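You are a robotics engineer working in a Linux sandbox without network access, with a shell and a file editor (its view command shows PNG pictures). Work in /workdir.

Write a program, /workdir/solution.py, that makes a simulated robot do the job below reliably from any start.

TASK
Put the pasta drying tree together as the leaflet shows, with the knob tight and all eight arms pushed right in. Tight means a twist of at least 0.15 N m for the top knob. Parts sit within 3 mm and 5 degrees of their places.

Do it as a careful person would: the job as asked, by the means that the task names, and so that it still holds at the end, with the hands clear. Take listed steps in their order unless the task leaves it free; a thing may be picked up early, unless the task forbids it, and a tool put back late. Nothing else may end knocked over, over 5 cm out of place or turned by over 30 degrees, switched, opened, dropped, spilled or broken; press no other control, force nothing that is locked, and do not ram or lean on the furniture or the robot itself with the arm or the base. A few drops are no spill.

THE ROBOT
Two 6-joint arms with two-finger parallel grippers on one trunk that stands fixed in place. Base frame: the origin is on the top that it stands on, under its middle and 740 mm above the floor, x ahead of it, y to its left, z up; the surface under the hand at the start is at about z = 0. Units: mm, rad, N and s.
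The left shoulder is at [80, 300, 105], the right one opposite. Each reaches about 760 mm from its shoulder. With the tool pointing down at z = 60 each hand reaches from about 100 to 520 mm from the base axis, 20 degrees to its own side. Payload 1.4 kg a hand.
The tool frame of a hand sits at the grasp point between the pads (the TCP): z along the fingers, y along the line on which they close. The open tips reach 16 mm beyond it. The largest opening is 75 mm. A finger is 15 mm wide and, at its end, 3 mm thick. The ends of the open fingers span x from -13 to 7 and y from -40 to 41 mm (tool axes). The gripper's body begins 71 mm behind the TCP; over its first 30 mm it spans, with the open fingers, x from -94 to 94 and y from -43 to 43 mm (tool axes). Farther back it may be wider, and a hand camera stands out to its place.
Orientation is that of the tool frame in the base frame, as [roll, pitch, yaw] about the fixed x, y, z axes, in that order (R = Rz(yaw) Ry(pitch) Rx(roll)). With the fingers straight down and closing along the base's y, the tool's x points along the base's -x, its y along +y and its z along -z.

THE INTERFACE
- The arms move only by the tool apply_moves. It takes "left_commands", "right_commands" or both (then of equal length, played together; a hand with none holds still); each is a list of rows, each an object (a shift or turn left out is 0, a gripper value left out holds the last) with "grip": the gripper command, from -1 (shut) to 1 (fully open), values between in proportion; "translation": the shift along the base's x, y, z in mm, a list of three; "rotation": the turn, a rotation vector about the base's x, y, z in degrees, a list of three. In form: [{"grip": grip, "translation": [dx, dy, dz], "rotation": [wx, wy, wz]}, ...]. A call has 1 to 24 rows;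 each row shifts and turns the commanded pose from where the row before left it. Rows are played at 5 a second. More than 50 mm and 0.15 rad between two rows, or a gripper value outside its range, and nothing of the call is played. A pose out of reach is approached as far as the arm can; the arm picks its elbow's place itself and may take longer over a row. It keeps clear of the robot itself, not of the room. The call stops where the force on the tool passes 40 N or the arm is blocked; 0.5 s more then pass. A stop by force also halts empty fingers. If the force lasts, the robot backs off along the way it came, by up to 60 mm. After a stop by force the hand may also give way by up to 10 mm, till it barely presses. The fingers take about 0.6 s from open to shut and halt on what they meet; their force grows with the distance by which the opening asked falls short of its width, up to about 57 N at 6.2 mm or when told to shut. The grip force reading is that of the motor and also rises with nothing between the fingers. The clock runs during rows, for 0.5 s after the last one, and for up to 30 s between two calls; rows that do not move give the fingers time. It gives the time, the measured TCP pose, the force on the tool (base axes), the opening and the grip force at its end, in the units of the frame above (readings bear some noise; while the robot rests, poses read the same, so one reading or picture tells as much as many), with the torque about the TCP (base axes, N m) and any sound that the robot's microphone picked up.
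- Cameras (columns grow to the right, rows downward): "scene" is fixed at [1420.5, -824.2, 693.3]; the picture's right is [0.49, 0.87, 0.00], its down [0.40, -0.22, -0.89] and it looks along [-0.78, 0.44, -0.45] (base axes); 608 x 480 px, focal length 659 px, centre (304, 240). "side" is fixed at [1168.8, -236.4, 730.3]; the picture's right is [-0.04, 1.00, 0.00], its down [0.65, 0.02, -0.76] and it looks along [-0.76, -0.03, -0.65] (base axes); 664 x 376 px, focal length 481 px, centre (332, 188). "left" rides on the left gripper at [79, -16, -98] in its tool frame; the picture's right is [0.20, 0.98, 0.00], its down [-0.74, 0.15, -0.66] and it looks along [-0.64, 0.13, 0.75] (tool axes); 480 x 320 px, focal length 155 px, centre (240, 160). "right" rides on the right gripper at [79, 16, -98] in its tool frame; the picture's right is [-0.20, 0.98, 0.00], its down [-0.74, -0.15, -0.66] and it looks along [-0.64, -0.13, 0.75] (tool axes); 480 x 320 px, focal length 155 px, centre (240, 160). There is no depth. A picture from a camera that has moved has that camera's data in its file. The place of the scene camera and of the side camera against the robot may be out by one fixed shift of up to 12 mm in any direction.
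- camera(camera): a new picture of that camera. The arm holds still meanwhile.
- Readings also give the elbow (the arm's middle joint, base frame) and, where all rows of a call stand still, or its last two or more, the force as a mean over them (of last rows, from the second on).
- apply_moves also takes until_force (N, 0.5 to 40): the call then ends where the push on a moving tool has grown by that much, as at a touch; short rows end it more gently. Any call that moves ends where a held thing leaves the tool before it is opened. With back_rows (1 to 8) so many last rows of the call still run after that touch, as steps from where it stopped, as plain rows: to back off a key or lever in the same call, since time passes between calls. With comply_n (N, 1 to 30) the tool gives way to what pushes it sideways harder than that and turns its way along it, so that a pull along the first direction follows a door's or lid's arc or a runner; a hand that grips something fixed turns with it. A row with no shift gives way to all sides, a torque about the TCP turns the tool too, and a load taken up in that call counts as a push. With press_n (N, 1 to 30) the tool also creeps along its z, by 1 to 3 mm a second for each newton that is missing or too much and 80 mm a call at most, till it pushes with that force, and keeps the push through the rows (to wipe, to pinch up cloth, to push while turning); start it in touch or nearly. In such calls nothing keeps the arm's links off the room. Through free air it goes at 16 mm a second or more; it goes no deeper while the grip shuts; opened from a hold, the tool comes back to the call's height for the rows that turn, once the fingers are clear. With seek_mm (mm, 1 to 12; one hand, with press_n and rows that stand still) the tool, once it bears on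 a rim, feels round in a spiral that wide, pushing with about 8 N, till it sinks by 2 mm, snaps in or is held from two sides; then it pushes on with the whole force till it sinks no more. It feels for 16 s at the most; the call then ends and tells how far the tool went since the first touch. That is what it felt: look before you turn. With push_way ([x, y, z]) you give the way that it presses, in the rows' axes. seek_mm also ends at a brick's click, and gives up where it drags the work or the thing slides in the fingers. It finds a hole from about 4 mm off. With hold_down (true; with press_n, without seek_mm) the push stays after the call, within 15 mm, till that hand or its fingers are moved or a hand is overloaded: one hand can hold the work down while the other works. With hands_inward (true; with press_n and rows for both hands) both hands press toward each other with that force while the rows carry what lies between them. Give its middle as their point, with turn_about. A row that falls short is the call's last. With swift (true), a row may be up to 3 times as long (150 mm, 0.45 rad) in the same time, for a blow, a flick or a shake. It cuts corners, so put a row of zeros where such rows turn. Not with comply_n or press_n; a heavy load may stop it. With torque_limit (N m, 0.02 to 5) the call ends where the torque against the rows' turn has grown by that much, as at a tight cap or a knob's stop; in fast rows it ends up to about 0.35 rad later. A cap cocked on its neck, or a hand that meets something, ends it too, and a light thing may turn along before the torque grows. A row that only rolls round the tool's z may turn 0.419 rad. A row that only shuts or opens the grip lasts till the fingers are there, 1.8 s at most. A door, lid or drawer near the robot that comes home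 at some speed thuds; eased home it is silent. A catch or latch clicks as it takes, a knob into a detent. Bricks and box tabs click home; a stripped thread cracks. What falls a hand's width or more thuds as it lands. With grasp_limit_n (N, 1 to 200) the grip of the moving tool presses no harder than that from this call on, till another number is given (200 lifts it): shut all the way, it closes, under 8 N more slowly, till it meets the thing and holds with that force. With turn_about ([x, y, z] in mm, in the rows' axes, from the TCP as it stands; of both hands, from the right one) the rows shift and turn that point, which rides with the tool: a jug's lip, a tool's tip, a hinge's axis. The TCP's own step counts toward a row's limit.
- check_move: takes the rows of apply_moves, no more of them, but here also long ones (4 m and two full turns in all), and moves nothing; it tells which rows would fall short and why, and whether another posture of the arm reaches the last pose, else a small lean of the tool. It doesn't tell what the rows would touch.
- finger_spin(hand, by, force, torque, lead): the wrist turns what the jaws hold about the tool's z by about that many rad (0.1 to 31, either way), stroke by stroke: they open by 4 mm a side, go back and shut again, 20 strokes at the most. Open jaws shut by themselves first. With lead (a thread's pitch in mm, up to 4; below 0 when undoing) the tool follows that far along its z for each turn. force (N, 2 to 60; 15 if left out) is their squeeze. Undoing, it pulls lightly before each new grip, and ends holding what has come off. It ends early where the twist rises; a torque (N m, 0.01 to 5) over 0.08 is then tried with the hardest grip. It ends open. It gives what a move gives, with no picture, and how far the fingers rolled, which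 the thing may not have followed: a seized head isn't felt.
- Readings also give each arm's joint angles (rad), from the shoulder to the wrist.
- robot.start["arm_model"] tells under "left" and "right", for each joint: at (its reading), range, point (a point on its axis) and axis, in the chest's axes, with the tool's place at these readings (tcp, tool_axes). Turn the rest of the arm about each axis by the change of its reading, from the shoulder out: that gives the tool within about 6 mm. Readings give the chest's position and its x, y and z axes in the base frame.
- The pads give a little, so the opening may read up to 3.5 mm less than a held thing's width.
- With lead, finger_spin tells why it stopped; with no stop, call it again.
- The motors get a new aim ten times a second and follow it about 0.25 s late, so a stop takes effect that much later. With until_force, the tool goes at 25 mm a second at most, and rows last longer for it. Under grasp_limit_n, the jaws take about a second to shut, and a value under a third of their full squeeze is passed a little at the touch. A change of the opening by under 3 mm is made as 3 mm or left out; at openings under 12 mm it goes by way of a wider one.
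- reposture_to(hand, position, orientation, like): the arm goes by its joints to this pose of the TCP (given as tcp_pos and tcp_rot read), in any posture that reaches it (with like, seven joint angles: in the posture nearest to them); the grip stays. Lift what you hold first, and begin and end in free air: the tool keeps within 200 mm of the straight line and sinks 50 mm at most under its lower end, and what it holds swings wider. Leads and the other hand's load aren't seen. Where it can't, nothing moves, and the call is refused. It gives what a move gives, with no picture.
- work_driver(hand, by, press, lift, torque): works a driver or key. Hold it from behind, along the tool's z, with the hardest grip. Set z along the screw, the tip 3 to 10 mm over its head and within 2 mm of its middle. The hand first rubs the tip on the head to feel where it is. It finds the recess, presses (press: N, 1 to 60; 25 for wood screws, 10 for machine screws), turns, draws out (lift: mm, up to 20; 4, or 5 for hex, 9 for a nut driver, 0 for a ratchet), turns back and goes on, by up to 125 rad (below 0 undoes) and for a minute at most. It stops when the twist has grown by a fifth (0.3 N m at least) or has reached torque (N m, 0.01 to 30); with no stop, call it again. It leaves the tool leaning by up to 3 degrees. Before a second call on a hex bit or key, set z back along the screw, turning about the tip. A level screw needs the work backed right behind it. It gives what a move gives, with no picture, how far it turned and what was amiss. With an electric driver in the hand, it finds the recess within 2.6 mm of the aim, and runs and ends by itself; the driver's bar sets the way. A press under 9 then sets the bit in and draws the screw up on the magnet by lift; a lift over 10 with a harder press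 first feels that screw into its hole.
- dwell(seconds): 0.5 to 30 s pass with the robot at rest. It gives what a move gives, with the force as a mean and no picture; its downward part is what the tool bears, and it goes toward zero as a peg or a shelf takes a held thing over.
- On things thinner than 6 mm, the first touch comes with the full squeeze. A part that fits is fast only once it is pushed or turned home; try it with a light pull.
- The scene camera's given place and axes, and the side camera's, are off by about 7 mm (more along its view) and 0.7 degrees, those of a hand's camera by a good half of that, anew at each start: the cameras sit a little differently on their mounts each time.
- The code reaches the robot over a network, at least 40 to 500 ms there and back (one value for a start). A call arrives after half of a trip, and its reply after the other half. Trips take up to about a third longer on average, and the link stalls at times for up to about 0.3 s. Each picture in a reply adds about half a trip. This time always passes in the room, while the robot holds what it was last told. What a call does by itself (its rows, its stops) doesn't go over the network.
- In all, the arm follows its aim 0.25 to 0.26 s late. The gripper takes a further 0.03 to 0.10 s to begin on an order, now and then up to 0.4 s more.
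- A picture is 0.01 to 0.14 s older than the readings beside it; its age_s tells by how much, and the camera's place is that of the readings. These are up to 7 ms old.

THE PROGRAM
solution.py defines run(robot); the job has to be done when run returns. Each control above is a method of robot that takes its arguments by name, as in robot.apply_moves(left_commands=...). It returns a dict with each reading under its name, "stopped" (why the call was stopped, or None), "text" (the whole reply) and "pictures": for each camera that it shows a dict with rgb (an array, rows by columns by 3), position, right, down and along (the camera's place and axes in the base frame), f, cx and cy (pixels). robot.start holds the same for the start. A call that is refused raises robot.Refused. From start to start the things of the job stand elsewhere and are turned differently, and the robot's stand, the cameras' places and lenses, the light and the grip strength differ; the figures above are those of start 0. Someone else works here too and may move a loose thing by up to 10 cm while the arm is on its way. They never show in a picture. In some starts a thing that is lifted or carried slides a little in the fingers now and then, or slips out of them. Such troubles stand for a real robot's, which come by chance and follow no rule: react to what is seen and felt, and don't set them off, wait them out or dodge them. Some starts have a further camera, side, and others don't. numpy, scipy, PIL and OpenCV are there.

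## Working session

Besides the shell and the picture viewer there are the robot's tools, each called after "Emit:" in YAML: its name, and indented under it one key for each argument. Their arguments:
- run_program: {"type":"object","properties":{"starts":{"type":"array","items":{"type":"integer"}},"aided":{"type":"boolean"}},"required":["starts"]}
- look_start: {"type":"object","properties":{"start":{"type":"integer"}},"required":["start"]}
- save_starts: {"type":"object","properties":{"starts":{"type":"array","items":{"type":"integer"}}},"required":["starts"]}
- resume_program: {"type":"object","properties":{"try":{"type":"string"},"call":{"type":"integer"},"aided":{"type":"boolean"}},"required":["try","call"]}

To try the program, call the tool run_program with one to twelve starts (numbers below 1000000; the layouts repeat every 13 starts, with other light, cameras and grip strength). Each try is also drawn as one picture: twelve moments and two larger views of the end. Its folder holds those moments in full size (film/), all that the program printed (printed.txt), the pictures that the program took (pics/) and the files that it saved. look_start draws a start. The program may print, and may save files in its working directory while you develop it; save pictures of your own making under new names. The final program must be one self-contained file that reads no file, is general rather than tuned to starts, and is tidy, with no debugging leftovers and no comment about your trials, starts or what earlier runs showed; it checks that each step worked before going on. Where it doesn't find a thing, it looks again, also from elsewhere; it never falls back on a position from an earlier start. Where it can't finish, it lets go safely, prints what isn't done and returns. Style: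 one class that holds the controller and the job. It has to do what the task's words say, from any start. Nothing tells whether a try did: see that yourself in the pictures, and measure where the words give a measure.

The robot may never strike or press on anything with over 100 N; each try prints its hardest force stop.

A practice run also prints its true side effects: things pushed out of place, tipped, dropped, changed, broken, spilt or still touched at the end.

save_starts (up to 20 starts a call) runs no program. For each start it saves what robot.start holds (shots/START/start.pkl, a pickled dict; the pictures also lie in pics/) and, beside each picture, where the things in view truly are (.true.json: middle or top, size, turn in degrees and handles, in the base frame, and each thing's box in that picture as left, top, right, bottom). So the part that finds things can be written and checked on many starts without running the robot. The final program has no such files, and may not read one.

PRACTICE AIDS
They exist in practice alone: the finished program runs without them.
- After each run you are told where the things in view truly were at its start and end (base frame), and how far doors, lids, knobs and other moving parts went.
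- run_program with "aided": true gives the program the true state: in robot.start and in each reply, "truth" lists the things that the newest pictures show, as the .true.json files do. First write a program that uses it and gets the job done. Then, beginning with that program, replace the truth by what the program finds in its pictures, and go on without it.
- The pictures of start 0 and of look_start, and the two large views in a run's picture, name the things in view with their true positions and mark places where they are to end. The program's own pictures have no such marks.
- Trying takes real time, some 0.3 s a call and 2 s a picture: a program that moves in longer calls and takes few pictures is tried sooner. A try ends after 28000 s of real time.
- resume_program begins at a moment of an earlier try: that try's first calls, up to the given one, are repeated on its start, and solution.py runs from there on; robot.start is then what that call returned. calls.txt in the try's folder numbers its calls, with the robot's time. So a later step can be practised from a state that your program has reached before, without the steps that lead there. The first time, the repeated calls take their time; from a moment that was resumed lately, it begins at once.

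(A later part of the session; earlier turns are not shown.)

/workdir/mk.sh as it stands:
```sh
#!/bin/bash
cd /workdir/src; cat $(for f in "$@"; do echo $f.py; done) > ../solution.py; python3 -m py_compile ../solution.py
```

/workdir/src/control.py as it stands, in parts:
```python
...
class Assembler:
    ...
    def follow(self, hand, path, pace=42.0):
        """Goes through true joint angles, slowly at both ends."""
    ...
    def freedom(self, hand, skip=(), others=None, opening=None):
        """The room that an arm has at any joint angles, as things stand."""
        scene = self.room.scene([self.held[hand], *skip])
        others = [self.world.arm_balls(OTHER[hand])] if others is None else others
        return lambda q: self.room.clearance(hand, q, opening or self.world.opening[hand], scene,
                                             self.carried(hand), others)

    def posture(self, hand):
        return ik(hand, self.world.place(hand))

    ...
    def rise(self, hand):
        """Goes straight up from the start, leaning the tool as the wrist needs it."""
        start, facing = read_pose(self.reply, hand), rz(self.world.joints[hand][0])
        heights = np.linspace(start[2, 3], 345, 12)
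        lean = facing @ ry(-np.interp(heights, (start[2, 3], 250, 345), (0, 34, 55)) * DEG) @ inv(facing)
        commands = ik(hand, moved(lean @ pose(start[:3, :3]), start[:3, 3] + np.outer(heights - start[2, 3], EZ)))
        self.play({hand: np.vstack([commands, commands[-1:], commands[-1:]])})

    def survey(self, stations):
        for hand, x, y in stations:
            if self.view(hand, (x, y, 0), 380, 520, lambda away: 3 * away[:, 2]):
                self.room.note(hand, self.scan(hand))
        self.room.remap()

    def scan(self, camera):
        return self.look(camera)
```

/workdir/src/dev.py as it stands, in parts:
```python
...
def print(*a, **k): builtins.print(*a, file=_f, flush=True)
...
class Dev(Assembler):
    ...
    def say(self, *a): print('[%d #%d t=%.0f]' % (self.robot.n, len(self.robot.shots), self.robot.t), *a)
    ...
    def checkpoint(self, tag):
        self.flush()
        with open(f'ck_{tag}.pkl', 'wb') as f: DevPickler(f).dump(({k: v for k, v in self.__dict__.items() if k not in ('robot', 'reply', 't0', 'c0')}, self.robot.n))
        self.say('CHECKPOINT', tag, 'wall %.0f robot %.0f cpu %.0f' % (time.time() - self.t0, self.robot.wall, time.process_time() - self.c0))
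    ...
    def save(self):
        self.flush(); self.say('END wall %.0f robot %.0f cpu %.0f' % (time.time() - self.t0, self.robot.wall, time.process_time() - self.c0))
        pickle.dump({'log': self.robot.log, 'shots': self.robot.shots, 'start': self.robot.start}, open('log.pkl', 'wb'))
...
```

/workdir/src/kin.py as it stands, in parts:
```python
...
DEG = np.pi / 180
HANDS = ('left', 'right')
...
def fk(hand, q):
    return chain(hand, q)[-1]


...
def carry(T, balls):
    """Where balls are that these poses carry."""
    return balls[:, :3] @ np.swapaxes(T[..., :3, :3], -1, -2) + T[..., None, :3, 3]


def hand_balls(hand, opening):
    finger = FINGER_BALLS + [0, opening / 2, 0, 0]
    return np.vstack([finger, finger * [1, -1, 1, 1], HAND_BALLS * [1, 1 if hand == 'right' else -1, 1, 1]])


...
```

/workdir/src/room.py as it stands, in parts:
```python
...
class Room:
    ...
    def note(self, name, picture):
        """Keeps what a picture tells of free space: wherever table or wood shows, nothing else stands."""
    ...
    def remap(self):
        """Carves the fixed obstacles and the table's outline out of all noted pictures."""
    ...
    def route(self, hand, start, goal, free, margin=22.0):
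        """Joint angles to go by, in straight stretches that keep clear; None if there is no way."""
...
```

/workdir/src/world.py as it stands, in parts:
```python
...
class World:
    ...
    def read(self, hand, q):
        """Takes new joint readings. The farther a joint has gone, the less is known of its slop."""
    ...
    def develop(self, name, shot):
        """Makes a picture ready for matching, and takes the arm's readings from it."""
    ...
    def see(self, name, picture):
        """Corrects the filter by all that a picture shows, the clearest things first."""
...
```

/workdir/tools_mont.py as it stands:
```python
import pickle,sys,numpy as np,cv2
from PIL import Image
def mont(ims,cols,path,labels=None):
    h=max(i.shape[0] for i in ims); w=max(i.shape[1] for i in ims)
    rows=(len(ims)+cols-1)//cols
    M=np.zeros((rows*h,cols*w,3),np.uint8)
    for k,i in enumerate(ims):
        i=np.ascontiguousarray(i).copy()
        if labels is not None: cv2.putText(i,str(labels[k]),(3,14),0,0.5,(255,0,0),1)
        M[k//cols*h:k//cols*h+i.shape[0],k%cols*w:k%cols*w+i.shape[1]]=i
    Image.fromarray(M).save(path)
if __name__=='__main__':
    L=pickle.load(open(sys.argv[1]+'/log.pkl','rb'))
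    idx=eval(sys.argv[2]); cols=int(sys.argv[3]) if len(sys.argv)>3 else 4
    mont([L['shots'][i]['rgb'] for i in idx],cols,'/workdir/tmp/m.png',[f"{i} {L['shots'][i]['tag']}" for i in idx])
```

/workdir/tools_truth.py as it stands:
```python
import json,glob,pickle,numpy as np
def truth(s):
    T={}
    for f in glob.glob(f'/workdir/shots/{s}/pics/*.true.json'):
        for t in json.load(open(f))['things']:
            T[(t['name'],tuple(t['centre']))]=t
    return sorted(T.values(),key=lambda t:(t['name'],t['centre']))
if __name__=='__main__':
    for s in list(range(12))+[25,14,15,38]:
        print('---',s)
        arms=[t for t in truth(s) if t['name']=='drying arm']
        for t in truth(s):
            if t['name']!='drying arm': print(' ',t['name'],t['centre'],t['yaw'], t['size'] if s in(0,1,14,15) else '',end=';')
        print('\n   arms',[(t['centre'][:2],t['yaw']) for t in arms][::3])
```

```bash
cd /workdir && cat src/room.py src/control.py src/dev.py src/x1.py tools_dev.py
```

```text
# ---------------------------------------------------------------- where the arms can go

JOINT_REACH = np.array([450, 420, 330, 240, 180, 110.0])


def distances(a, b):
    """Distances between two sets of points."""
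    return np.sqrt(np.maximum(np.sum(a * a, -1)[..., None] + np.sum(b * b, -1) - 2 * a @ b.T, 0))


def to_boxes(points, boxes):
    """Signed distance from points to the nearest of some boxes in their own axes."""
    out = np.abs(points[..., None, :] - boxes[:, 0]) - boxes[:, 1]
    return (norm(np.maximum(out, 0)) + np.minimum(out.max(-1), 0)).min(-1)


class Room:
    """The table, what stands on it besides the parts, and the free ways between these."""

    CELL, CORNER, CELLS, TALLEST = 10.0, np.array([-400.0, -1100.0, 0.0]), (140, 160), 290
    LEEWAY = 5 * DEG

    def __init__(self, world, rng):
        self.world, self.rng = world, rng
        self.views, self.refused = [], {hand: [] for hand in HANDS}
        self.cells = self.CORNER[:2] + self.CELL * np.indices(self.CELLS).transpose(1, 2, 0)
        self.table = np.zeros(self.CELLS)
        self.set_heights(np.full(self.CELLS, self.TALLEST))

    def set_heights(self, heights):
        self.heights = heights
        filled = (np.arange(40) * self.CELL <= heights[..., None]) & (heights[..., None] > 0)
        self.space = (ndimage.distance_transform_edt(~filled, self.CELL) - self.CELL).astype(np.float32)

    def lookup(self, field, points):
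        cells = (points - self.CORNER[:field.ndim]) / self.CELL
        return ndimage.map_coordinates(field, np.moveaxis(cells, -1, 0), order=1, mode='nearest')

    def note(self, name, picture):
        """Keeps what a picture tells of free space: wherever table or wood shows, nothing else stands."""
        table = picture.colours['table'] > 0.5
        other = (~table & (picture.colours['wood'] < 0.5)).astype(np.uint8)
        broad = cv2.morphologyEx(other, cv2.MORPH_OPEN, np.ones((5, 5)))
        drawn = cv2.morphologyEx(broad & (picture.colours['robot'] < 0.5), cv2.MORPH_CLOSE, np.ones((21, 21)))
        free = table | ((broad | drawn) == 0)
        coarse = np.stack(np.meshgrid(*[np.arange(0, n, 4) for n in picture.size]), -1)
        rays = unit(np.concatenate([coarse - picture.centre, np.full(coarse.shape[:2] + (1,), picture.f)], -1))
        covered = self.world.screen(name, self.world.parts)(3000 * rays.reshape(-1, 3)).reshape(coarse.shape[:2])
        covered = cv2.resize(covered.astype(np.uint8), None, fx=4, fy=4)[:picture.size[1], :picture.size[0]] > 0
        kinds = np.where(covered, 0, 1 + free + table).astype(np.uint8)
        self.views.append((name, self.world.joints.get(name), picture.f, picture.centre, kinds))

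    def remap(self):
        """Carves the fixed obstacles and the table's outline out of all noted pictures."""
        levels = np.arange(0, self.TALLEST, 20)
        voxels = np.concatenate([np.repeat(self.cells[:, :, None], len(levels), 2),
                                 np.broadcast_to(levels[:, None], self.CELLS + (len(levels), 1))], -1)
        votes = np.zeros((4,) + voxels.shape[:3], np.int16)
        for name, q, f, centre, kinds in self.views:
            camera = self.world.cameras[name].pose
            seen = apply(inv(camera if q is None else self.world.arm(name, q)[0] @ camera), voxels)
            pixels = np.rint(centre + f * seen[..., :2] / np.maximum(seen[..., 2:], 1e-3))
            shown = (seen[..., 2] > 30) & np.all((pixels >= 0) & (pixels < kinds.shape[::-1]), -1)
            shown &= (norm(seen) < 750) | (q is None)
            kind = np.zeros(shown.shape, np.uint8)
            kind[shown] = kinds[tuple(pixels[shown].astype(int).T[::-1])]
            votes += kind == np.arange(4)[:, None, None, None]
        blocked, wood, table = votes[1:]
        green = ndimage.binary_opening(table[..., 0] > 0.5 * (wood + blocked)[..., 0], np.ones((3, 3)))
        labels, _ = ndimage.label(ndimage.binary_closing(green, np.ones((5, 5))))
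        near = labels[(norm(self.cells - [150, -150]) < 250) & (labels > 0)]
        top = np.zeros(self.CELLS, np.uint8)
        if len(near):
            top = cv2.fillConvexPoly(top, cv2.convexHull(np.argwhere(labels == np.bincount(near).argmax())[:, ::-1]
                                                         .astype(np.int32)), 1)
        standing = wood + table <= 0.2 * blocked
        solid = standing[..., 0] & ((top > 0) | (self.cells[..., 0] < 0) | (self.cells[..., 1] < -700))
        for centre, half in (((0, 0), (65, 65)), (BASE['left'][:2], (75, 120)), (BASE['right'][:2], (75, 120))):
            solid &= np.any(np.abs(self.cells - centre) > half, -1)
        solid = ndimage.binary_opening(solid, np.ones((5, 5)))
        self.set_heights(solid * np.minimum((standing * levels).max(2) + 20, self.TALLEST))
        self.table = ndimage.distance_transform_edt((top > 0) & ~solid, self.CELL) - self.CELL

    def scene(self, skip=()):
        return [(part.shape, self.world.place(part)) for part in self.world.parts if part not in skip]

    @staticmethod
    def own_room(hand, frames, centres, radii, carried):
        """Distance to the robot's trunk and pole, and of the hand to its own arm."""
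        base, front = BASE[hand], centres[:, :carried]
        room = [to_segment(centres, 0 * EZ, 68 * EZ) - 43 - radii,
                to_segment(centres, 25 * EX, np.array([-213.0, 0, 700])) - 28 - radii,
                to_segment(front, base, base + 87 * EZ) - 69 - radii[:carried],
                to_segment(front, frames[1][:, :3, 3], frames[2][:, :3, 3]) - 35 - radii[:carried],
                to_boxes(front - base, np.array([[(0, 0, 0), (35, 100, 20)]])) - 10 - radii[:carried]]
        return np.hstack(room).min(1)

    def clearance(self, hand, q, opening, scene, held=None, others=()):
        """The room round an arm at these joint angles. held is (shape, pose in the tool), and others are more
        balls to keep from. With no scene, only the robot counts."""
        if len(q) > 400:
            return np.concatenate([self.clearance(hand, part, opening, scene, held, others)
                                   for part in np.array_split(q, len(q) // 400 + 1)])
        frames = chain(hand, q)
        groups = [(frames[6], hand_balls(hand, opening))] + ([(frames[6] @ held[1], held[0].balls)] if held else [])
        carried = sum(len(balls) for _, balls in groups)
        groups += [(frames[i], balls) for i, balls in LINK_BALLS.items()]
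        centres = np.concatenate([carry(T, balls) for T, balls in groups], 1)
        radii = np.concatenate([balls[:, 3] for _, balls in groups])
        room = np.full(centres.shape[:2], 999.0)
        if scene is not None:
            room = np.minimum(centres[..., 2], self.lookup(self.space, centres) - 3)
        for shape, T in scene or ():
            near = norm(centres - apply(T, shape.middle)) < shape.radius + radii + 45
            room[near] = np.minimum(room[near], to_boxes(apply(inv(T), centres[near]), shape.boxes))
        for at, sizes in others:
            room = np.minimum(room, (distances(centres.astype(np.float32), at.astype(np.float32)) - sizes).min(-1) - 4)
        room = np.minimum((room - radii).min(1), 3 * self.own_room(hand, frames, centres, radii, carried) - 3)
        for refused in self.refused[hand]:
            room = np.minimum(room, norm((q - refused) * JOINT_REACH) - 25)
        return np.minimum(room, 45)

    def route(self, hand, start, goal, free, margin=22.0):
        """Joint angles to go by, in straight stretches that keep clear; None if there is no way."""
        ends = np.array([start, goal])
        at_ends = free(ends)

        def passable(a, b):
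            q = np.linspace(a, b, int(norm((b - a) * JOINT_REACH) / 14) + 2)
            away = distances(q * JOINT_REACH, ends * JOINT_REACH)
            wanted = np.minimum(margin, (np.minimum(at_ends, 0.6 * at_ends) - 1.5 + 0.08 * away).min(1))
            return np.all(free(q[::5]) > wanted[::5]) and np.all(free(q) > wanted)
        if passable(start, goal):
            return ends
        for count, spread in ((150, 0.25), (400, 0.45), (900, 0.7)):
            share = np.clip(self.rng.uniform(-0.4, 1.4, (count, 1)), 0, 1)
            nodes = start + share * (goal - start) + spread * self.rng.uniform(0.3, 1.2, (count, 1)) * (
                self.rng.standard_normal((count, 6)) * [0.7, 0.7, 0.9, 1, 1, 1] - [0, 0.6, 0.4, 0, 0, 0])
            nodes = nodes[leeway(nodes) > 1.5 * self.LEEWAY]
            nodes = np.vstack([ends, nodes[free(nodes) > margin][:160]])
            lengths = distances(nodes * JOINT_REACH, nodes * JOINT_REACH) + 30
            proven = set()
            for _ in range(count):
                costs, before = dijkstra(lengths, indices=0, return_predecessors=True)
                if np.isinf(costs[1]):
                    break
                path = [1]
                while path[-1]:
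                    path.append(before[path[-1]])
                for step in zip(path, path[1:]):
                    if step not in proven and not passable(*nodes[list(step)]):
                        lengths[step] = lengths[step[::-1]] = 0
                        break
                    proven.add(step)
                else:
                    return nodes[path[::-1]]
        return None

    def viewpoints(self, hand, target, near, far, liking, count=9000):
        """Joint angles from which the hand's camera shows a point, best first. liking rates the camera's place."""
        rng, mount = self.rng, self.world.cameras[hand].pose
        away = unit(rng.standard_normal((count, 3)))
        away[:, 2] = np.abs(away[:, 2]) * 1.15 - 0.15
        away, distance = unit(away), rng.uniform(near, far, count)
        ray = unit(np.stack([rng.uniform(-0.8, 0.8, count), rng.uniform(-0.7, -0.3, count), np.ones(count)], 1))

        def frame(z, hint):
            x = unit(np.cross(hint, z))
            return pose(np.stack([x, np.cross(z, x), z], -1))
        camera = moved(frame(-away, rng.standard_normal((count, 3))) @ inv(frame(ray, EY)),
                       target + away * distance[:, None])
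        q = ik(hand, camera @ inv(mount))
        keep = leeway(q) > 1.6 * self.LEEWAY
        cost = (2 * (distance - near) / (far - near) + ray[:, 0] ** 2 - liking(away)
                + norm((q - self.world.joints[hand]) * JOINT_REACH) / 900)[keep]
        return q[keep][np.argsort(cost)]


# ---------------------------------------------------------------- the controller and the job

class Failure(Exception):
    """A step didn't work."""


class Assembler:
    """Drives the two arms and builds the tree."""

    DITHER = np.repeat([1.55, -1.42, 1.29, -1.17, 1.05, -0.94, 0.83, -0.72, 0.6, -0.45, 0, 0], 2)[:-1]
    DITHER_WAYS = np.array([1, 1, -1, 1, -1, 1])

    def __init__(self, robot):
        self.robot, self.reply = robot, robot.start
        self.rng = np.random.default_rng(0)
        self.world = World(robot.start, self.rng)
        self.room = Room(self.world, self.rng)
        self.aim = {hand: read_pose(robot.start, hand) for hand in HANDS}
        self.sag = {hand: np.zeros(6) for hand in HANDS}
        self.friction = {hand: np.array([0.5, 0.6, 0.8, 0.9, 0.75, 0.6]) * DEG for hand in HANDS}
        self.held = dict.fromkeys(HANDS)
        self.part, self.dowels = {}, []

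    # ------------------------------------------------------------ moving

    def call(self, name, **arguments):
        self.reply = getattr(self.robot, name)(**arguments)
        for hand in HANDS:
            self.world.read(hand, ik(hand, read_pose(self.reply, hand)))
            self.world.opening[hand] = self.reply[hand + '_gripper_width']
        return self.reply

    def rows(self, hand, commands):
        poses = np.concatenate([self.aim[hand][None], fk(hand, commands)])
        turns = rotvec(poses[1:] @ inv(poses[:-1])) / DEG
        return [{'translation': step.tolist(), 'rotation': turn.tolist()}
                for step, turn in zip(np.diff(poses[:, :3, 3], axis=0), turns)]

    def play(self, commands, **options):
        """Plays joint commands, one for each row, for one hand or both; long steps are split."""
        commands = {hand: np.vstack([ik(hand, self.aim[hand]), np.clip(q, Q_LOW + 0.02, Q_HIGH - 0.02)])
                    for hand, q in commands.items()}
        splits = 1
        for hand, q in commands.items():
            far, turn = gap(fk(hand, q[:-1]), fk(hand, q[1:]))
            splits = np.maximum(splits, np.ceil(np.maximum(far / 46, turn / 0.138)).astype(int))
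        times = np.concatenate([i + np.arange(1, n + 1) / n for i, n in enumerate(splits)])
        commands = {hand: np.array([np.interp(times, np.arange(len(q)), joint) for joint in q.T]).T
                    for hand, q in commands.items()}
        for first in range(0, len(times), 24):
            batch = {hand: q[first:first + 24] for hand, q in commands.items()}
            for hand, q in batch.items():
                self.vet(hand, q)
            reply = self.call('apply_moves', **{hand + '_commands': self.rows(hand, q) for hand, q in batch.items()},
                              **options)
            halted = reply['stopped'] or 'out of reach' in reply['text']
            for hand, q in batch.items():
                self.aim[hand] = read_pose(reply, hand) if halted else fk(hand, q[-1])
            if halted:
                raise Failure(f"a move was cut short ({reply['stopped']})")

    def vet(self, hand, commands):
        """Asks the robot about moves that pass close to itself, and remembers what it refuses."""
        if self.room.clearance(hand, commands, self.world.opening[hand], None,
                               others=[self.world.arm_balls(OTHER[hand])]).min() < 25:
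            text = self.robot.check_move(**{hand + '_commands': self.rows(hand, commands)})['text']
            short = re.search(r'fall short: row (\d+)', text)
            if short:
                q = commands[int(short.group(1)) - 1]
                self.room.refused[hand].append(ik(hand, self.world.arm(hand, q)[0]))
                raise Failure(f'the {hand} arm would come too near the robot')

    def effort(self, hand, q, push=None):
        """How far the command has to lie beyond the readings to carry the load and to push (point, force)."""
        frames, part = chain(hand, q), self.held[hand]
        torque = np.zeros(6) if push is None else torques(frames, *push)
        if part:
            torque = torque + torques(frames, apply(frames[-1] @ part.pose, part.shape.middle), part.shape.weight * EZ)
        return self.sag[hand] + torque / STIFFNESS

    def track(self, hand, readings, push=None):
        """Commands that lead the readings by the joints' friction."""
        q, friction = self.world.joints[hand], self.friction[hand]
        lead = np.clip((ik(hand, self.aim[hand]) - self.effort(hand, q, push) - q) / friction, -1, 1)
        commands = []
        for wanted in readings:
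            lead, q = np.clip(lead + (wanted - q) / (0.12 * DEG), -1, 1), wanted
            commands.append(q + self.effort(hand, q, push) + friction * lead)
        return np.array(commands)

    def follow(self, hand, path, pace=42.0):
        """Goes through true joint angles, slowly at both ends."""
        if norm((path[-1] - path[0]) * JOINT_REACH) < 0.5 and len(path) == 2:
            return
        readings = np.array([self.world.joints[hand]] + [self.world.readings_for(hand, T) for T in fk(hand, path[1:])])
        marks = np.r_[0, np.cumsum(norm(np.diff(readings, axis=0) * JOINT_REACH) + 1e-6)]
        stops = [0.0]
        while stops[-1] < marks[-1]:
            stops.append(stops[-1] + min(pace, 8 + stops[-1], 5 + 0.45 * (marks[-1] - stops[-1])))
        stops += [marks[-1]] * 2
        self.play({hand: self.track(hand, np.array([np.interp(stops[1:], marks, joint) for joint in readings.T]).T)})

    def slide(self, hand, *poses, pace=18.0):
        """Goes in straight lines through true tool poses."""
        stops = [self.world.place(hand)]
        for T in poses:
            stops += list(blend(stops[-1], T, np.linspace(0, 1, int(gap(stops[-1], T)[0] / 15) + 2)[1:]))
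        self.follow(hand, ik(hand, np.array(stops)), pace)

    def settle(self, hand, T, tolerance=0.8, rounds=3, point=(0, 0, 0)):
        """Brings a point on the tool to its place in a true pose, shaking the joints free of their friction."""
        for _ in range(rounds):
            wanted = self.world.readings_for(hand, T)
            shake = np.outer(self.DITHER, self.friction[hand] * self.DITHER_WAYS)
            self.play({hand: wanted + self.effort(hand, wanted) + shake})
            self.sag[hand] += 0.8 * np.clip(wanted - self.world.joints[hand], -DEG, DEG)
            miss, turn = gap(self.world.place(hand) @ pose(p=point), T @ pose(p=point))
            if miss < tolerance and turn < tolerance * DEG / 2:
                break

    def grip(self, hand, opening, force=200):
        self.call('apply_moves', **{hand + '_commands': [{'grip': float(np.clip(opening / 37.5 - 1, -1, 1))}] * 2},
                  grasp_limit_n=force)
        return self.world.opening[hand]

    def carried(self, hand):
        return self.held[hand] and (self.held[hand].shape, self.held[hand].pose)

    def freedom(self, hand, skip=(), others=None, opening=None):
        """The room that an arm has at any joint angles, as things stand."""
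        scene = self.room.scene([self.held[hand], *skip])
        others = [self.world.arm_balls(OTHER[hand])] if others is None else others
        return lambda q: self.room.clearance(hand, q, opening or self.world.opening[hand], scene,
                                             self.carried(hand), others)

    def posture(self, hand):
        return ik(hand, self.world.place(hand))

    def travel(self, hand, goal):
        """Goes to true joint angles by a free way; the other arm makes room if it has to."""
        free = self.freedom(hand)
        alone = self.freedom(hand, others=[])
        path = None
        if free(goal[None])[0] > min(15, alone(goal[None])[0] - 0.1):
            path = self.room.route(hand, self.posture(hand), goal, free)
        if path is None:
            self.park(OTHER[hand])
            path = self.room.route(hand, self.posture(hand), goal, self.freedom(hand))
        if path is None:
            raise Failure(f'no free way for the {hand} arm')
        self.follow(hand, path)

    def park(self, hand):
        """Draws an arm up and out of the other one's way."""
        goal = np.array([10 if hand == 'left' else -25, -12, 65, 72, 0, 0]) * DEG
        path = self.room.route(hand, self.posture(hand), goal, self.freedom(hand))
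        if path is None:
            raise Failure(f'the {hand} arm is hemmed in')
        self.follow(hand, path)

    # ------------------------------------------------------------ looking

    def snap(self, camera):
        return self.world.develop(camera, self.robot.camera(camera=camera)['pictures'][camera])

    def look(self, camera):
        picture = self.snap(camera)
        self.world.see(camera, picture)
        return picture

    def view(self, hand, targets, near, far, liking=lambda away: 0.0, reserved=()):
        """Takes a hand's camera to where it shows these points, keeping clear of reserved balls."""
        world, targets = self.world, np.atleast_2d(targets)
        candidates = self.room.viewpoints(hand, targets.mean(0), near, far, liking)[:350]
        free = self.freedom(hand, others=[world.arm_balls(OTHER[hand]), *reserved])
        candidates = candidates[free(candidates) > 18][:40] if len(candidates) else candidates
        shown = [world.shows(hand, T, targets) for T in fk(hand, candidates)]
        for i in np.argsort(np.arange(len(shown)) / 120 - np.array(shown))[:3]:
            if shown[i] >= 0.5:
                path = self.room.route(hand, self.posture(hand), candidates[i], self.freedom(hand))
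                if path is not None:
                    self.follow(hand, path)
                    return True
        return False

    def rise(self, hand):
        """Goes straight up from the start, leaning the tool as the wrist needs it."""
        start, facing = read_pose(self.reply, hand), rz(self.world.joints[hand][0])
        heights = np.linspace(start[2, 3], 345, 12)
        lean = facing @ ry(-np.interp(heights, (start[2, 3], 250, 345), (0, 34, 55)) * DEG) @ inv(facing)
        commands = ik(hand, moved(lean @ pose(start[:3, :3]), start[:3, 3] + np.outer(heights - start[2, 3], EZ)))
        self.play({hand: np.vstack([commands, commands[-1:], commands[-1:]])})

    def survey(self, stations):
        for hand, x, y in stations:
            if self.view(hand, (x, y, 0), 380, 520, lambda away: 3 * away[:, 2]):
                self.room.note(hand, self.scan(hand))
        self.room.remap()

    def scan(self, camera):
        return self.look(camera)


import builtins, pickle, time, os, sys, traceback, copy
_f = open('log.txt', 'w')
np.set_printoptions(precision=2, suppress=True, linewidth=200)
def print(*a, **k): builtins.print(*a, file=_f, flush=True)
U = np.array([1, 1, 1, 57.3, 57.3, 57.3])
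NAMES={'lower cross foot':'lower foot','upper cross foot':'upper foot','pasta tree post':'post','pale hub':'pale hub','dark hub':'dark hub','spacer collar':'collar','top knob':'knob','drying arm':'dowel'}

class Spy:
    """logs all calls"""
    def __init__(self, robot):
        self.robot = robot; self.start = robot.start; self.log = []; self.shots = []; self.n = 0; self.truth = robot.start.get('truth'); self.owner = None; self.Refused = robot.Refused; self.t = 0; self.wall = 0
    def __getattr__(self, name):
        if name.startswith('__'): raise AttributeError(name)
        def f(**kw):
            t0 = time.time(); r = getattr(self.robot, name)(**kw); self.n += 1; self.wall += time.time() - t0
            if r.get('truth'): self.truth = r['truth']
            self.t = r.get('time', self.t)
            self.log.append((name, {k: v for k, v in r.items() if k != 'pictures'}))
            extra = [l for l in r['text'].split('\n') if l and not l.startswith(('left_', 'right_', 'time', 'chest', 'taken', 'every row')) and 'joints allow' not in l]
            if r.get('stopped') or (extra and name != 'camera'): print('  |', self.n, name, r.get('stopped'), extra)
            if name == 'camera':
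                w = self.owner.world; p = r['pictures'][kw['camera']]
                self.shots.append(dict(p, rgb=cv2.imencode('.png', np.asarray(p['rgb']))[1], cam=kw['camera'], n=self.n, joints=dict(w.joints), opening=dict(w.opening), truth=r.get('truth')))
            return r
        return f

class DevPickler(pickle.Pickler):
    def persistent_id(self, o):
        if isinstance(o, type) and globals().get(o.__name__) is o and o.__name__ in ('Shape', 'Body', 'World', 'Room', 'Picture', 'Spy', 'Dev'): return o.__name__
    def reducer_override(self, o):
        if type(o).__name__ in ('Shape', 'Body', 'World', 'Room', 'Picture'): return object.__new__, (type(o),), o.__dict__
        return NotImplemented
class DevUnpickler(pickle.Unpickler):
    def persistent_load(self, n): return globals()[n]

class Dev(Assembler):
    def __init__(self, robot):
        spy = Spy(robot); super().__init__(spy); spy.owner = self; self.t0 = time.time(); self.c0 = time.process_time()
    def say(self, *a): print('[%d #%d t=%.0f]' % (self.robot.n, len(self.robot.shots), self.robot.t), *a)
    def snap(self, camera):
        self.flush(); p = super().snap(camera); self.pending = (camera, p, self.robot.shots[-1]); return p
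    def call(self, name, **kw):
        self.flush(); return super().call(name, **kw)
    def flush(self):
        if getattr(self, 'pending', None):
            c, pic, shot = self.pending; self.pending = None; W = self.world; back = inv(W.place(W.cameras[c]))
            shot['camera'] = inv(back); shot['parts'] = [(p.name, W.place(p), p.seen == W.looks, p.missed == W.looks) for p in W.parts]
    def checkpoint(self, tag):
        self.flush()
        with open(f'ck_{tag}.pkl', 'wb') as f: DevPickler(f).dump(({k: v for k, v in self.__dict__.items() if k not in ('robot', 'reply', 't0', 'c0')}, self.robot.n))
        self.say('CHECKPOINT', tag, 'wall %.0f robot %.0f cpu %.0f' % (time.time() - self.t0, self.robot.wall, time.process_time() - self.c0))
    def restore(self, path):
        state, n = DevUnpickler(open(path, 'rb')).load(); self.__dict__.update(state); self.robot.n = n
    def save(self):
        self.flush(); self.say('END wall %.0f robot %.0f cpu %.0f' % (time.time() - self.t0, self.robot.wall, time.process_time() - self.c0))
        pickle.dump({'log': self.robot.log, 'shots': self.robot.shots, 'start': self.robot.start}, open('log.pkl', 'wb'))
    def true(self, name):
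        return [(t['centre'], t['yaw'], t.get('tilt')) for t in self.robot.truth or () if NAMES.get(t['name']) == name]

def run(robot):
    d = Dev(robot)
    try:
        for c, shot in robot.start['pictures'].items():
            p = d.world.develop(c, shot); d.world.see(c, p)
            if c not in HANDS: d.room.note(c, p)
        for h in HANDS: d.rise(h)
        d.say('risen', [d.posture(h) / DEG for h in HANDS])
        d.survey([('right', 150, -700), ('right', 330, -600), ('right', 580, -560), ('right', 600, -330), ('right', 380, -380), ('right', 400, -130), ('right', 170, -120)])
        d.park('right')
        d.survey([('left', 280, -80), ('left', 230, 110), ('left', 30, 130), ('left', -120, 100)])
        d.checkpoint('survey')
    except Exception:
        print(traceback.format_exc())
    finally:
        d.save()
import pickle,time,sys
for _f in ('kin','shapes','picture','world','room','control'): exec(compile(open(f'/workdir/src/{_f}.py').read(),f'/workdir/src/{_f}.py','exec'))
from tools_mont import mont
from tools_truth import truth
np.set_printoptions(precision=2,suppress=True,linewidth=200)
NAMES={'lower cross foot':'lower foot','upper cross foot':'upper foot','pasta tree post':'post','pale hub':'pale hub','dark hub':'dark hub','spacer collar':'collar','top knob':'knob','drying arm':'dowel'}
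SH={'lower foot':foot_shape(False),'upper foot':foot_shape(True),'post':post_shape(),'pale hub':hub_shape('pale',0),'dark hub':hub_shape('dark',np.pi/4),'collar':collar_shape(),'knob':knob_shape(),'dowel':dowel_shape()}
def true_pose(t):
    c=np.array(t['centre']);R=rz(t['yaw']*DEG)
    if t['name']=='pasta tree post': R=R@rx(-np.pi/2); return moved(R,c-150*R[:3,2])
    if t['name']=='drying arm': return moved(R@rx(np.pi/2),c)
    return moved(R,[c[0],c[1],0])
def overlay(W,name,pic,rgb,k=2):
    im=cv2.resize(np.asarray(rgb),None,fx=k,fy=k,interpolation=cv2.INTER_CUBIC); back=inv(W.place(W.cameras[name]))
    for p in W.parts:
        X=back@W.place(p); o=Outline(pic,p.shape,X,W.screen(name,[p]))
        if len(o.points):
            for u in o.at(X)[0]: cv2.circle(im,tuple(np.round((u+.5)*k-.5).astype(int)),1,(0,0,255) if p.seen==W.looks else (255,0,0),-1)
    return im
```

View /workdir/start0/pics/000_scene.png

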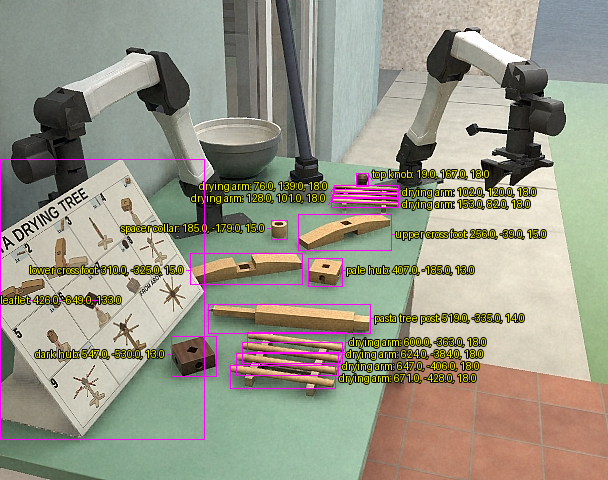

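View /workdir/start0/pics/000_side.png

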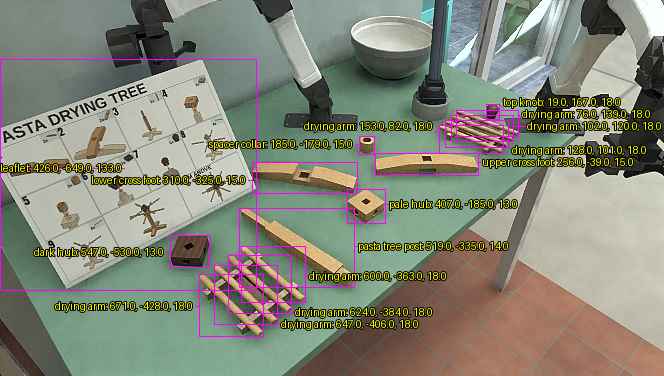

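```bash
cd /workdir && python3 - <<'E'
s=open('src/control.py').read()
a=s.index('    def survey(self, stations):'); b=s.index('    def scan(self, camera):')
s=s[:a]+'''    def survey(self):
        """Sweeps each hand's camera over the table from above everything that may stand on it."""
        for hand, side, azimuths in (('right', 1, (-125, -90, -60, -30, 5, 45)), ('left', -1, (20, -10, -45, -80))):
            for azimuth in (*azimuths, None):
                goal = self.PARKED[hand] if azimuth is None else np.array([azimuth, 1, 72, 75, -29 * side, 108 * side]) * DEG
                self.follow(hand, np.array([self.posture(hand), goal]), 60)
                self.room.note(hand, self.scan(hand))
        self.room.remap()

'''+s[b:]
s=s.replace("""        goal = np.array([10 if hand == 'left' else -25, -12, 65, 72, 0, 0]) * DEG
        path = self.room.route(hand, self.posture(hand), goal, self.freedom(hand))""","""        path = self.room.route(hand, self.posture(hand), self.PARKED[hand], self.freedom(hand))""")
s=s.replace("""    DITHER_WAYS =""","""    PARKED = {hand: np.array([azimuth, -12, 65, 72, 0, 0]) * DEG for hand, azimuth in zip(HANDS, (10, -25))}
    DITHER_WAYS =""")
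open('src/control.py','w').write(s)
E
cat > src/x1.py <<'E'

def run(robot):
    d = Dev(robot)
    try:
        for c, shot in robot.start['pictures'].items():
            p = d.world.develop(c, shot); d.world.see(c, p)
            if c not in HANDS: d.room.note(c, p)
        for h in HANDS: d.rise(h)
        d.say('risen', [d.posture(h) / DEG for h in HANDS])
        d.survey()
        d.checkpoint('survey')
    except Exception:
        print(traceback.format_exc())
    finally:
        d.save()
E
./mk.sh kin shapes picture world room control dev x1; cat > tmp/a.py <<'E'
exec(open('/workdir/tools_dev.py').read())
for q in ([0,1,72,75,-29,108],[0,-12,65,72,0,0]):
    q=np.array(q)*DEG; T=fk('right',q); b=hand_balls('right',75); c=carry(T,b); print(T[:3,3],T[:3,2],(c[:,2]-b[:,3]).min())
E
./py tmp/a.py; cat tmp/r1.py; ls runs
```

```text
[ 418.43 -182.78  336.28] [ 0.46  0.48 -0.74] 306.40874761149007
[ 356.27 -300.    384.72] [ 0.82  0.   -0.57] 355.8918487535887
exec(open('/workdir/tools_dev.py').read())
def showmap(R,T=()):
    im=np.zeros(R.CELLS+(3,),np.uint8); im[R.table>-5]=(60,140,60); h=R.heights; im[h>0]=np.stack([80+h*.6,h*.3,h*.3],-1)[h>0]
    im=cv2.resize(im,None,fx=2,fy=2,interpolation=cv2.INTER_NEAREST)
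    for t in T:
        c=(np.array(t['centre'][:2])-R.CORNER[:2])/5
        if t['name']=='leaflet': cv2.polylines(im,[np.int32((apply(rz(t['yaw']*DEG),[(210,96,0),(-210,96,0),(-210,-96,0),(210,-96,0)])[:,:2]/5+c)[:,::-1])],True,(255,255,255))
        else: cv2.circle(im,(int(c[1]),int(c[0])),3,(255,255,0),-1)
    return im[::-1,::-1]
if __name__=='__main__':
  ims=[]
  for s in (0,1,4,5,6,8,10,25):
    st=pickle.load(open(f'shots/{s}/start.pkl','rb')); W=World(st,np.random.default_rng(0)); R=Room(W,W.rng); t0=time.time()
    for c in ('scene','side','left','right'): R.note(c,W.develop(c,st['pictures'][c]))
    R.remap(); print(time.time()-t0); ims.append(showmap(R,truth(s)))
  mont(ims,4,'tmp/m.png')
003_start1
004_start4
005_start17
005_start4
006_start4
007_start1
007_start2
008_start1
009_start0
009_start4
```

Emit:
run_program:
  starts: [0,4,5]
  aided: true

```text
start 0: the program ran to its end; ended at 12 s after 3 calls; force stops 0; side effects: none; picture: runs/010_start0/film.png
truly, at the start (base frame, mm): lower cross foot middle [310.0, -325.0, 15.0], turned 78.0 degrees; upper cross foot middle [256.0, -39.0, 15.0], turned -86.0 degrees; pasta tree post middle [519.0, -335.0, 14.0], turned 142.0 degrees; pale hub middle [407.0, -185.0, 13.0], turned -136.0 degrees; drying arm middle [671.0, -428.0, 18.0], turned 138.0 degrees; drying arm middle [647.0, -406.0, 18.0], turned 138.0 degrees; drying arm middle [624.0, -384.0, 18.0], turned 138.0 degrees; drying arm middle [600.0, -363.0, 18.0], turned 138.0 degrees; dark hub middle [547.0, -530.0, 13.0], turned -1.0 degrees; drying arm middle [153.0, 82.0, 18.0], turned 144.0 degrees; drying arm middle [128.0, 101.0, 18.0], turned 144.0 degrees; drying arm middle [102.0, 120.0, 18.0],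 turned 144.0 degrees; drying arm middle [76.0, 139.0, 18.0], turned 144.0 degrees; spacer collar middle [185.0, -179.0, 15.0], turned -51.0 degrees; top knob middle [19.0, 167.0, 18.0], turned -118.0 degrees; leaflet middle [426.0, -649.0, 133.0], turned 134.0 degrees
truly, at the end (base frame, mm): lower cross foot middle [310.0, -325.0, 15.0], turned 78.0 degrees; upper cross foot middle [256.0, -39.0, 15.0], turned -86.0 degrees; pasta tree post middle [519.0, -335.0, 14.0], turned 142.0 degrees; pale hub middle [407.0, -185.0, 13.0], turned -136.0 degrees; drying arm middle [671.0, -428.0, 18.0], turned 138.0 degrees; drying arm middle [647.0, -406.0, 18.0], turned 138.0 degrees; drying arm middle [624.0, -384.0, 18.0], turned 138.0 degrees; drying arm middle [600.0, -363.0, 18.0], turned 138.0 degrees; dark hub middle [547.0, -530.0, 13.0], turned -1.0 degrees; drying arm middle [153.0, 82.0, 18.0], turned 144.0 degrees; drying arm middle [128.0, 101.0, 18.0], turned 144.0 degrees; drying arm middle [102.0, 120.0, 18.0], turned 144.0 degrees; drying arm middle [76.0, 139.0, 18.0], turned 144.0 degrees; spacer collar middle [185.0, -179.0, 15.0], turned -51.0 degrees; top knob middle [19.0, 167.0, 18.0], turned -118.0 degrees; leaflet middle [430.0, -639.0, 133.0], turned 131.0 degrees

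start 4: the program ran to its end; ended at 71 s after 29 calls; force stops 0; side effects: none; picture: runs/010_start4/film.png
truly, at the start (base frame, mm): lower cross foot middle [258.0, -188.0, 15.0], turned 29.0 degrees; upper cross foot middle [237.0, -33.0, 15.0], turned -169.0 degrees; pasta tree post middle [213.0, -524.0, 14.0], turned 80.0 degrees; pale hub middle [210.0, -359.0, 13.0], turned -81.0 degrees; drying arm middle [286.0, -733.0, 18.0], turned 102.0 degrees; drying arm middle [280.0, -701.0, 18.0], turned 102.0 degrees; drying arm middle [273.0, -670.0, 18.0], turned 102.0 degrees; drying arm middle [266.0, -639.0, 18.0], turned 102.0 degrees; dark hub middle [138.0, -751.0, 13.0], turned -150.0 degrees; drying arm middle [276.0, 57.0, 18.0], turned 95.0 degrees; drying arm middle [273.0, 89.0, 18.0], turned 95.0 degrees; drying arm middle [270.0, 121.0, 18.0], turned 95.0 degrees; drying arm middle [267.0, 153.0, 18.0], turned 95.0 degrees; spacer collar middle [104.0, 97.0, 15.0], turned 165.0 degrees; top knob middle [311.0, 218.0, 18.0], turned 149.0 degrees; dowel rest middle [272.0, 104.0, 8.0], turned -175.0 degrees
truly, at the end (base frame, mm): lower cross foot middle [258.0, -188.0, 15.0], turned 29.0 degrees; upper cross foot middle [237.0, -33.0, 15.0], turned -169.0 degrees; pasta tree post middle [213.0, -524.0, 14.0], turned 80.0 degrees; pale hub middle [210.0, -359.0, 13.0], turned -81.0 degrees; drying arm middle [286.0, -733.0, 18.0], turned 102.0 degrees; drying arm middle [280.0, -701.0, 18.0], turned 102.0 degrees; drying arm middle [273.0, -670.0, 18.0], turned 102.0 degrees; drying arm middle [266.0, -639.0, 18.0], turned 102.0 degrees; dark hub middle [138.0, -751.0, 13.0], turned -150.0 degrees; drying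 arm middle [276.0, 57.0, 18.0], turned 95.0 degrees; drying arm middle [273.0, 89.0, 18.0], turned 95.0 degrees; drying arm middle [270.0, 121.0, 18.0], turned 95.0 degrees; drying arm middle [267.0, 153.0, 18.0], turned 95.0 degrees; spacer collar middle [104.0, 97.0, 15.0], turned 165.0 degrees; top knob middle [311.0, 218.0, 18.0], turned 149.0 degrees

start 5: the program ran to its end; ended at 14 s after 4 calls; force stops 0; side effects: none; picture: runs/010_start5/film.png
truly, at the start (base frame, mm): lower cross foot middle [159.0, -134.0, 15.0], turned 69.0 degrees; upper cross foot middle [387.0, -218.0, 15.0], turned 129.0 degrees; pasta tree post middle [480.0, -370.0, 14.0], turned 138.0 degrees; pale hub middle [291.0, -331.0, 13.0], turned 162.0 degrees; drying arm middle [711.0, -409.0, 18.0], turned 155.0 degrees; drying arm middle [682.0, -396.0, 18.0], turned 155.0 degrees; drying arm middle [653.0, -382.0, 18.0], turned 155.0 degrees; drying arm middle [624.0, -369.0, 18.0], turned 155.0 degrees; dark hub middle [527.0, -455.0, 13.0], turned 129.0 degrees; drying arm middle [187.0, 98.0, 18.0], turned 160.0 degrees; drying arm middle [156.0, 109.0, 18.0], turned 160.0 degrees; drying arm middle [126.0, 120.0, 18.0], turned 160.0 degrees; drying arm middle [96.0, 131.0, 18.0], turned 160.0 degrees; spacer collar middle [259.0, -200.0, 15.0], turned -31.0 degrees; top knob middle [-44.0, 142.0, 18.0], turned 1.0 degrees; leaflet middle [283.0, -582.0, 133.0], turned 136.0 degrees
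truly, at the end (base frame, mm): lower cross foot middle [159.0, -134.0, 15.0], turned 69.0 degrees; upper cross foot middle [387.0, -218.0, 15.0], turned 129.0 degrees; pasta tree post middle [480.0, -370.0, 14.0], turned 138.0 degrees; pale hub middle [291.0, -331.0, 13.0], turned 162.0 degrees; drying arm middle [711.0, -409.0, 18.0], turned 155.0 degrees; drying arm middle [682.0, -396.0, 18.0], turned 155.0 degrees; drying arm middle [653.0, -382.0, 18.0], turned 155.0 degrees; drying arm middle [624.0, -369.0, 18.0], turned 155.0 degrees; dark hub middle [527.0, -455.0, 13.0], turned 129.0 degrees; drying arm middle [187.0, 98.0, 18.0], turned 160.0 degrees; drying arm middle [156.0, 109.0, 18.0], turned 160.0 degrees; drying arm middle [126.0, 120.0, 18.0], turned 160.0 degrees; drying arm middle [96.0, 131.0, 18.0], turned 160.0 degrees; spacer collar middle [259.0, -200.0, 15.0], turned -31.0 degrees; top knob middle [-44.0, 142.0, 18.0], turned 1.0 degrees; leaflet middle [283.0, -582.0, 133.0], turned 136.0 degrees
```

```bash
cd /workdir && for s in 0 4 5; do echo == $s; tail -12 runs/010_start$s/log.txt | cut -c1-400; done; ls runs/010_start0 runs/010_start0/film
```

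```text
== 0
    ~~~~~~~~^^
  File "solution.py", line 1247, in survey
    self.follow(hand, np.array([self.posture(hand), goal]), 60)
    ~~~~~~~~~~~^^^^^^^^^^^^^^^^^^^^^^^^^^^^^^^^^^^^^^^^^^^^^^^^
  File "solution.py", line 1150, in follow
    self.play({hand: self.track(hand, np.array([np.interp(stops[1:], marks, joint) for joint in readings.T]).T)})
    ~~~~~~~~~^^^^^^^^^^^^^^^^^^^^^^^^^^^^^^^^^^^^^^^^^^^^^^^^^^^^^^^^^^^^^^^^^^^^^^^^^^^^^^^^^^^^^^^^^^^^^^^^^^^^
  File "solution.py", line 1109, in play
    raise Failure(f"a move was cut short ({reply['stopped']})")
<run_path>.Failure: a move was cut short (stopped in row 21 (right hand): the arm was blocked (forearm on something outside); the commanded pose is now the measured one)

[3 #0 t=12] END wall 7 robot 7 cpu 0
== 4
[2 #0 t=8] risen [array([ -0.49, -10.59,  77.87,  60.22,   0.73,  -0.74]), array([  0.4 , -10.55,  77.23,  61.27,  -0.65,   0.73])]
[29 #12 t=70] CHECKPOINT survey wall 46 robot 44 cpu 2
[29 #12 t=70] END wall 46 robot 44 cpu 2
== 5
    ~~~~~~~~^^
  File "solution.py", line 1247, in survey
    self.follow(hand, np.array([self.posture(hand), goal]), 60)
    ~~~~~~~~~~~^^^^^^^^^^^^^^^^^^^^^^^^^^^^^^^^^^^^^^^^^^^^^^^^
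  File "solution.py", line 1150, in follow
    self.play({hand: self.track(hand, np.array([np.interp(stops[1:], marks, joint) for joint in readings.T]).T)})
    ~~~~~~~~~^^^^^^^^^^^^^^^^^^^^^^^^^^^^^^^^^^^^^^^^^^^^^^^^^^^^^^^^^^^^^^^^^^^^^^^^^^^^^^^^^^^^^^^^^^^^^^^^^^^^
  File "solution.py", line 1109, in play
    raise Failure(f"a move was cut short ({reply['stopped']})")
<run_path>.Failure: a move was cut short (stopped in row 5 (right hand): the arm was blocked (forearm on something outside); the commanded pose is now the measured one)

[4 #0 t=14] END wall 9 robot 9 cpu 0
runs/010_start0:
calls.txt
film
film.png
log.pkl
log.txt
pics
printed.txt
solution.py

runs/010_start0/film:
00_0s.png
01_0s.png
02_0s.png
03_7s.png
04_7s.png
05_7s.png
06_7s.png
07_7s.png
08_7s.png
09_12s.png
10_12s.png
11_12s.png
```

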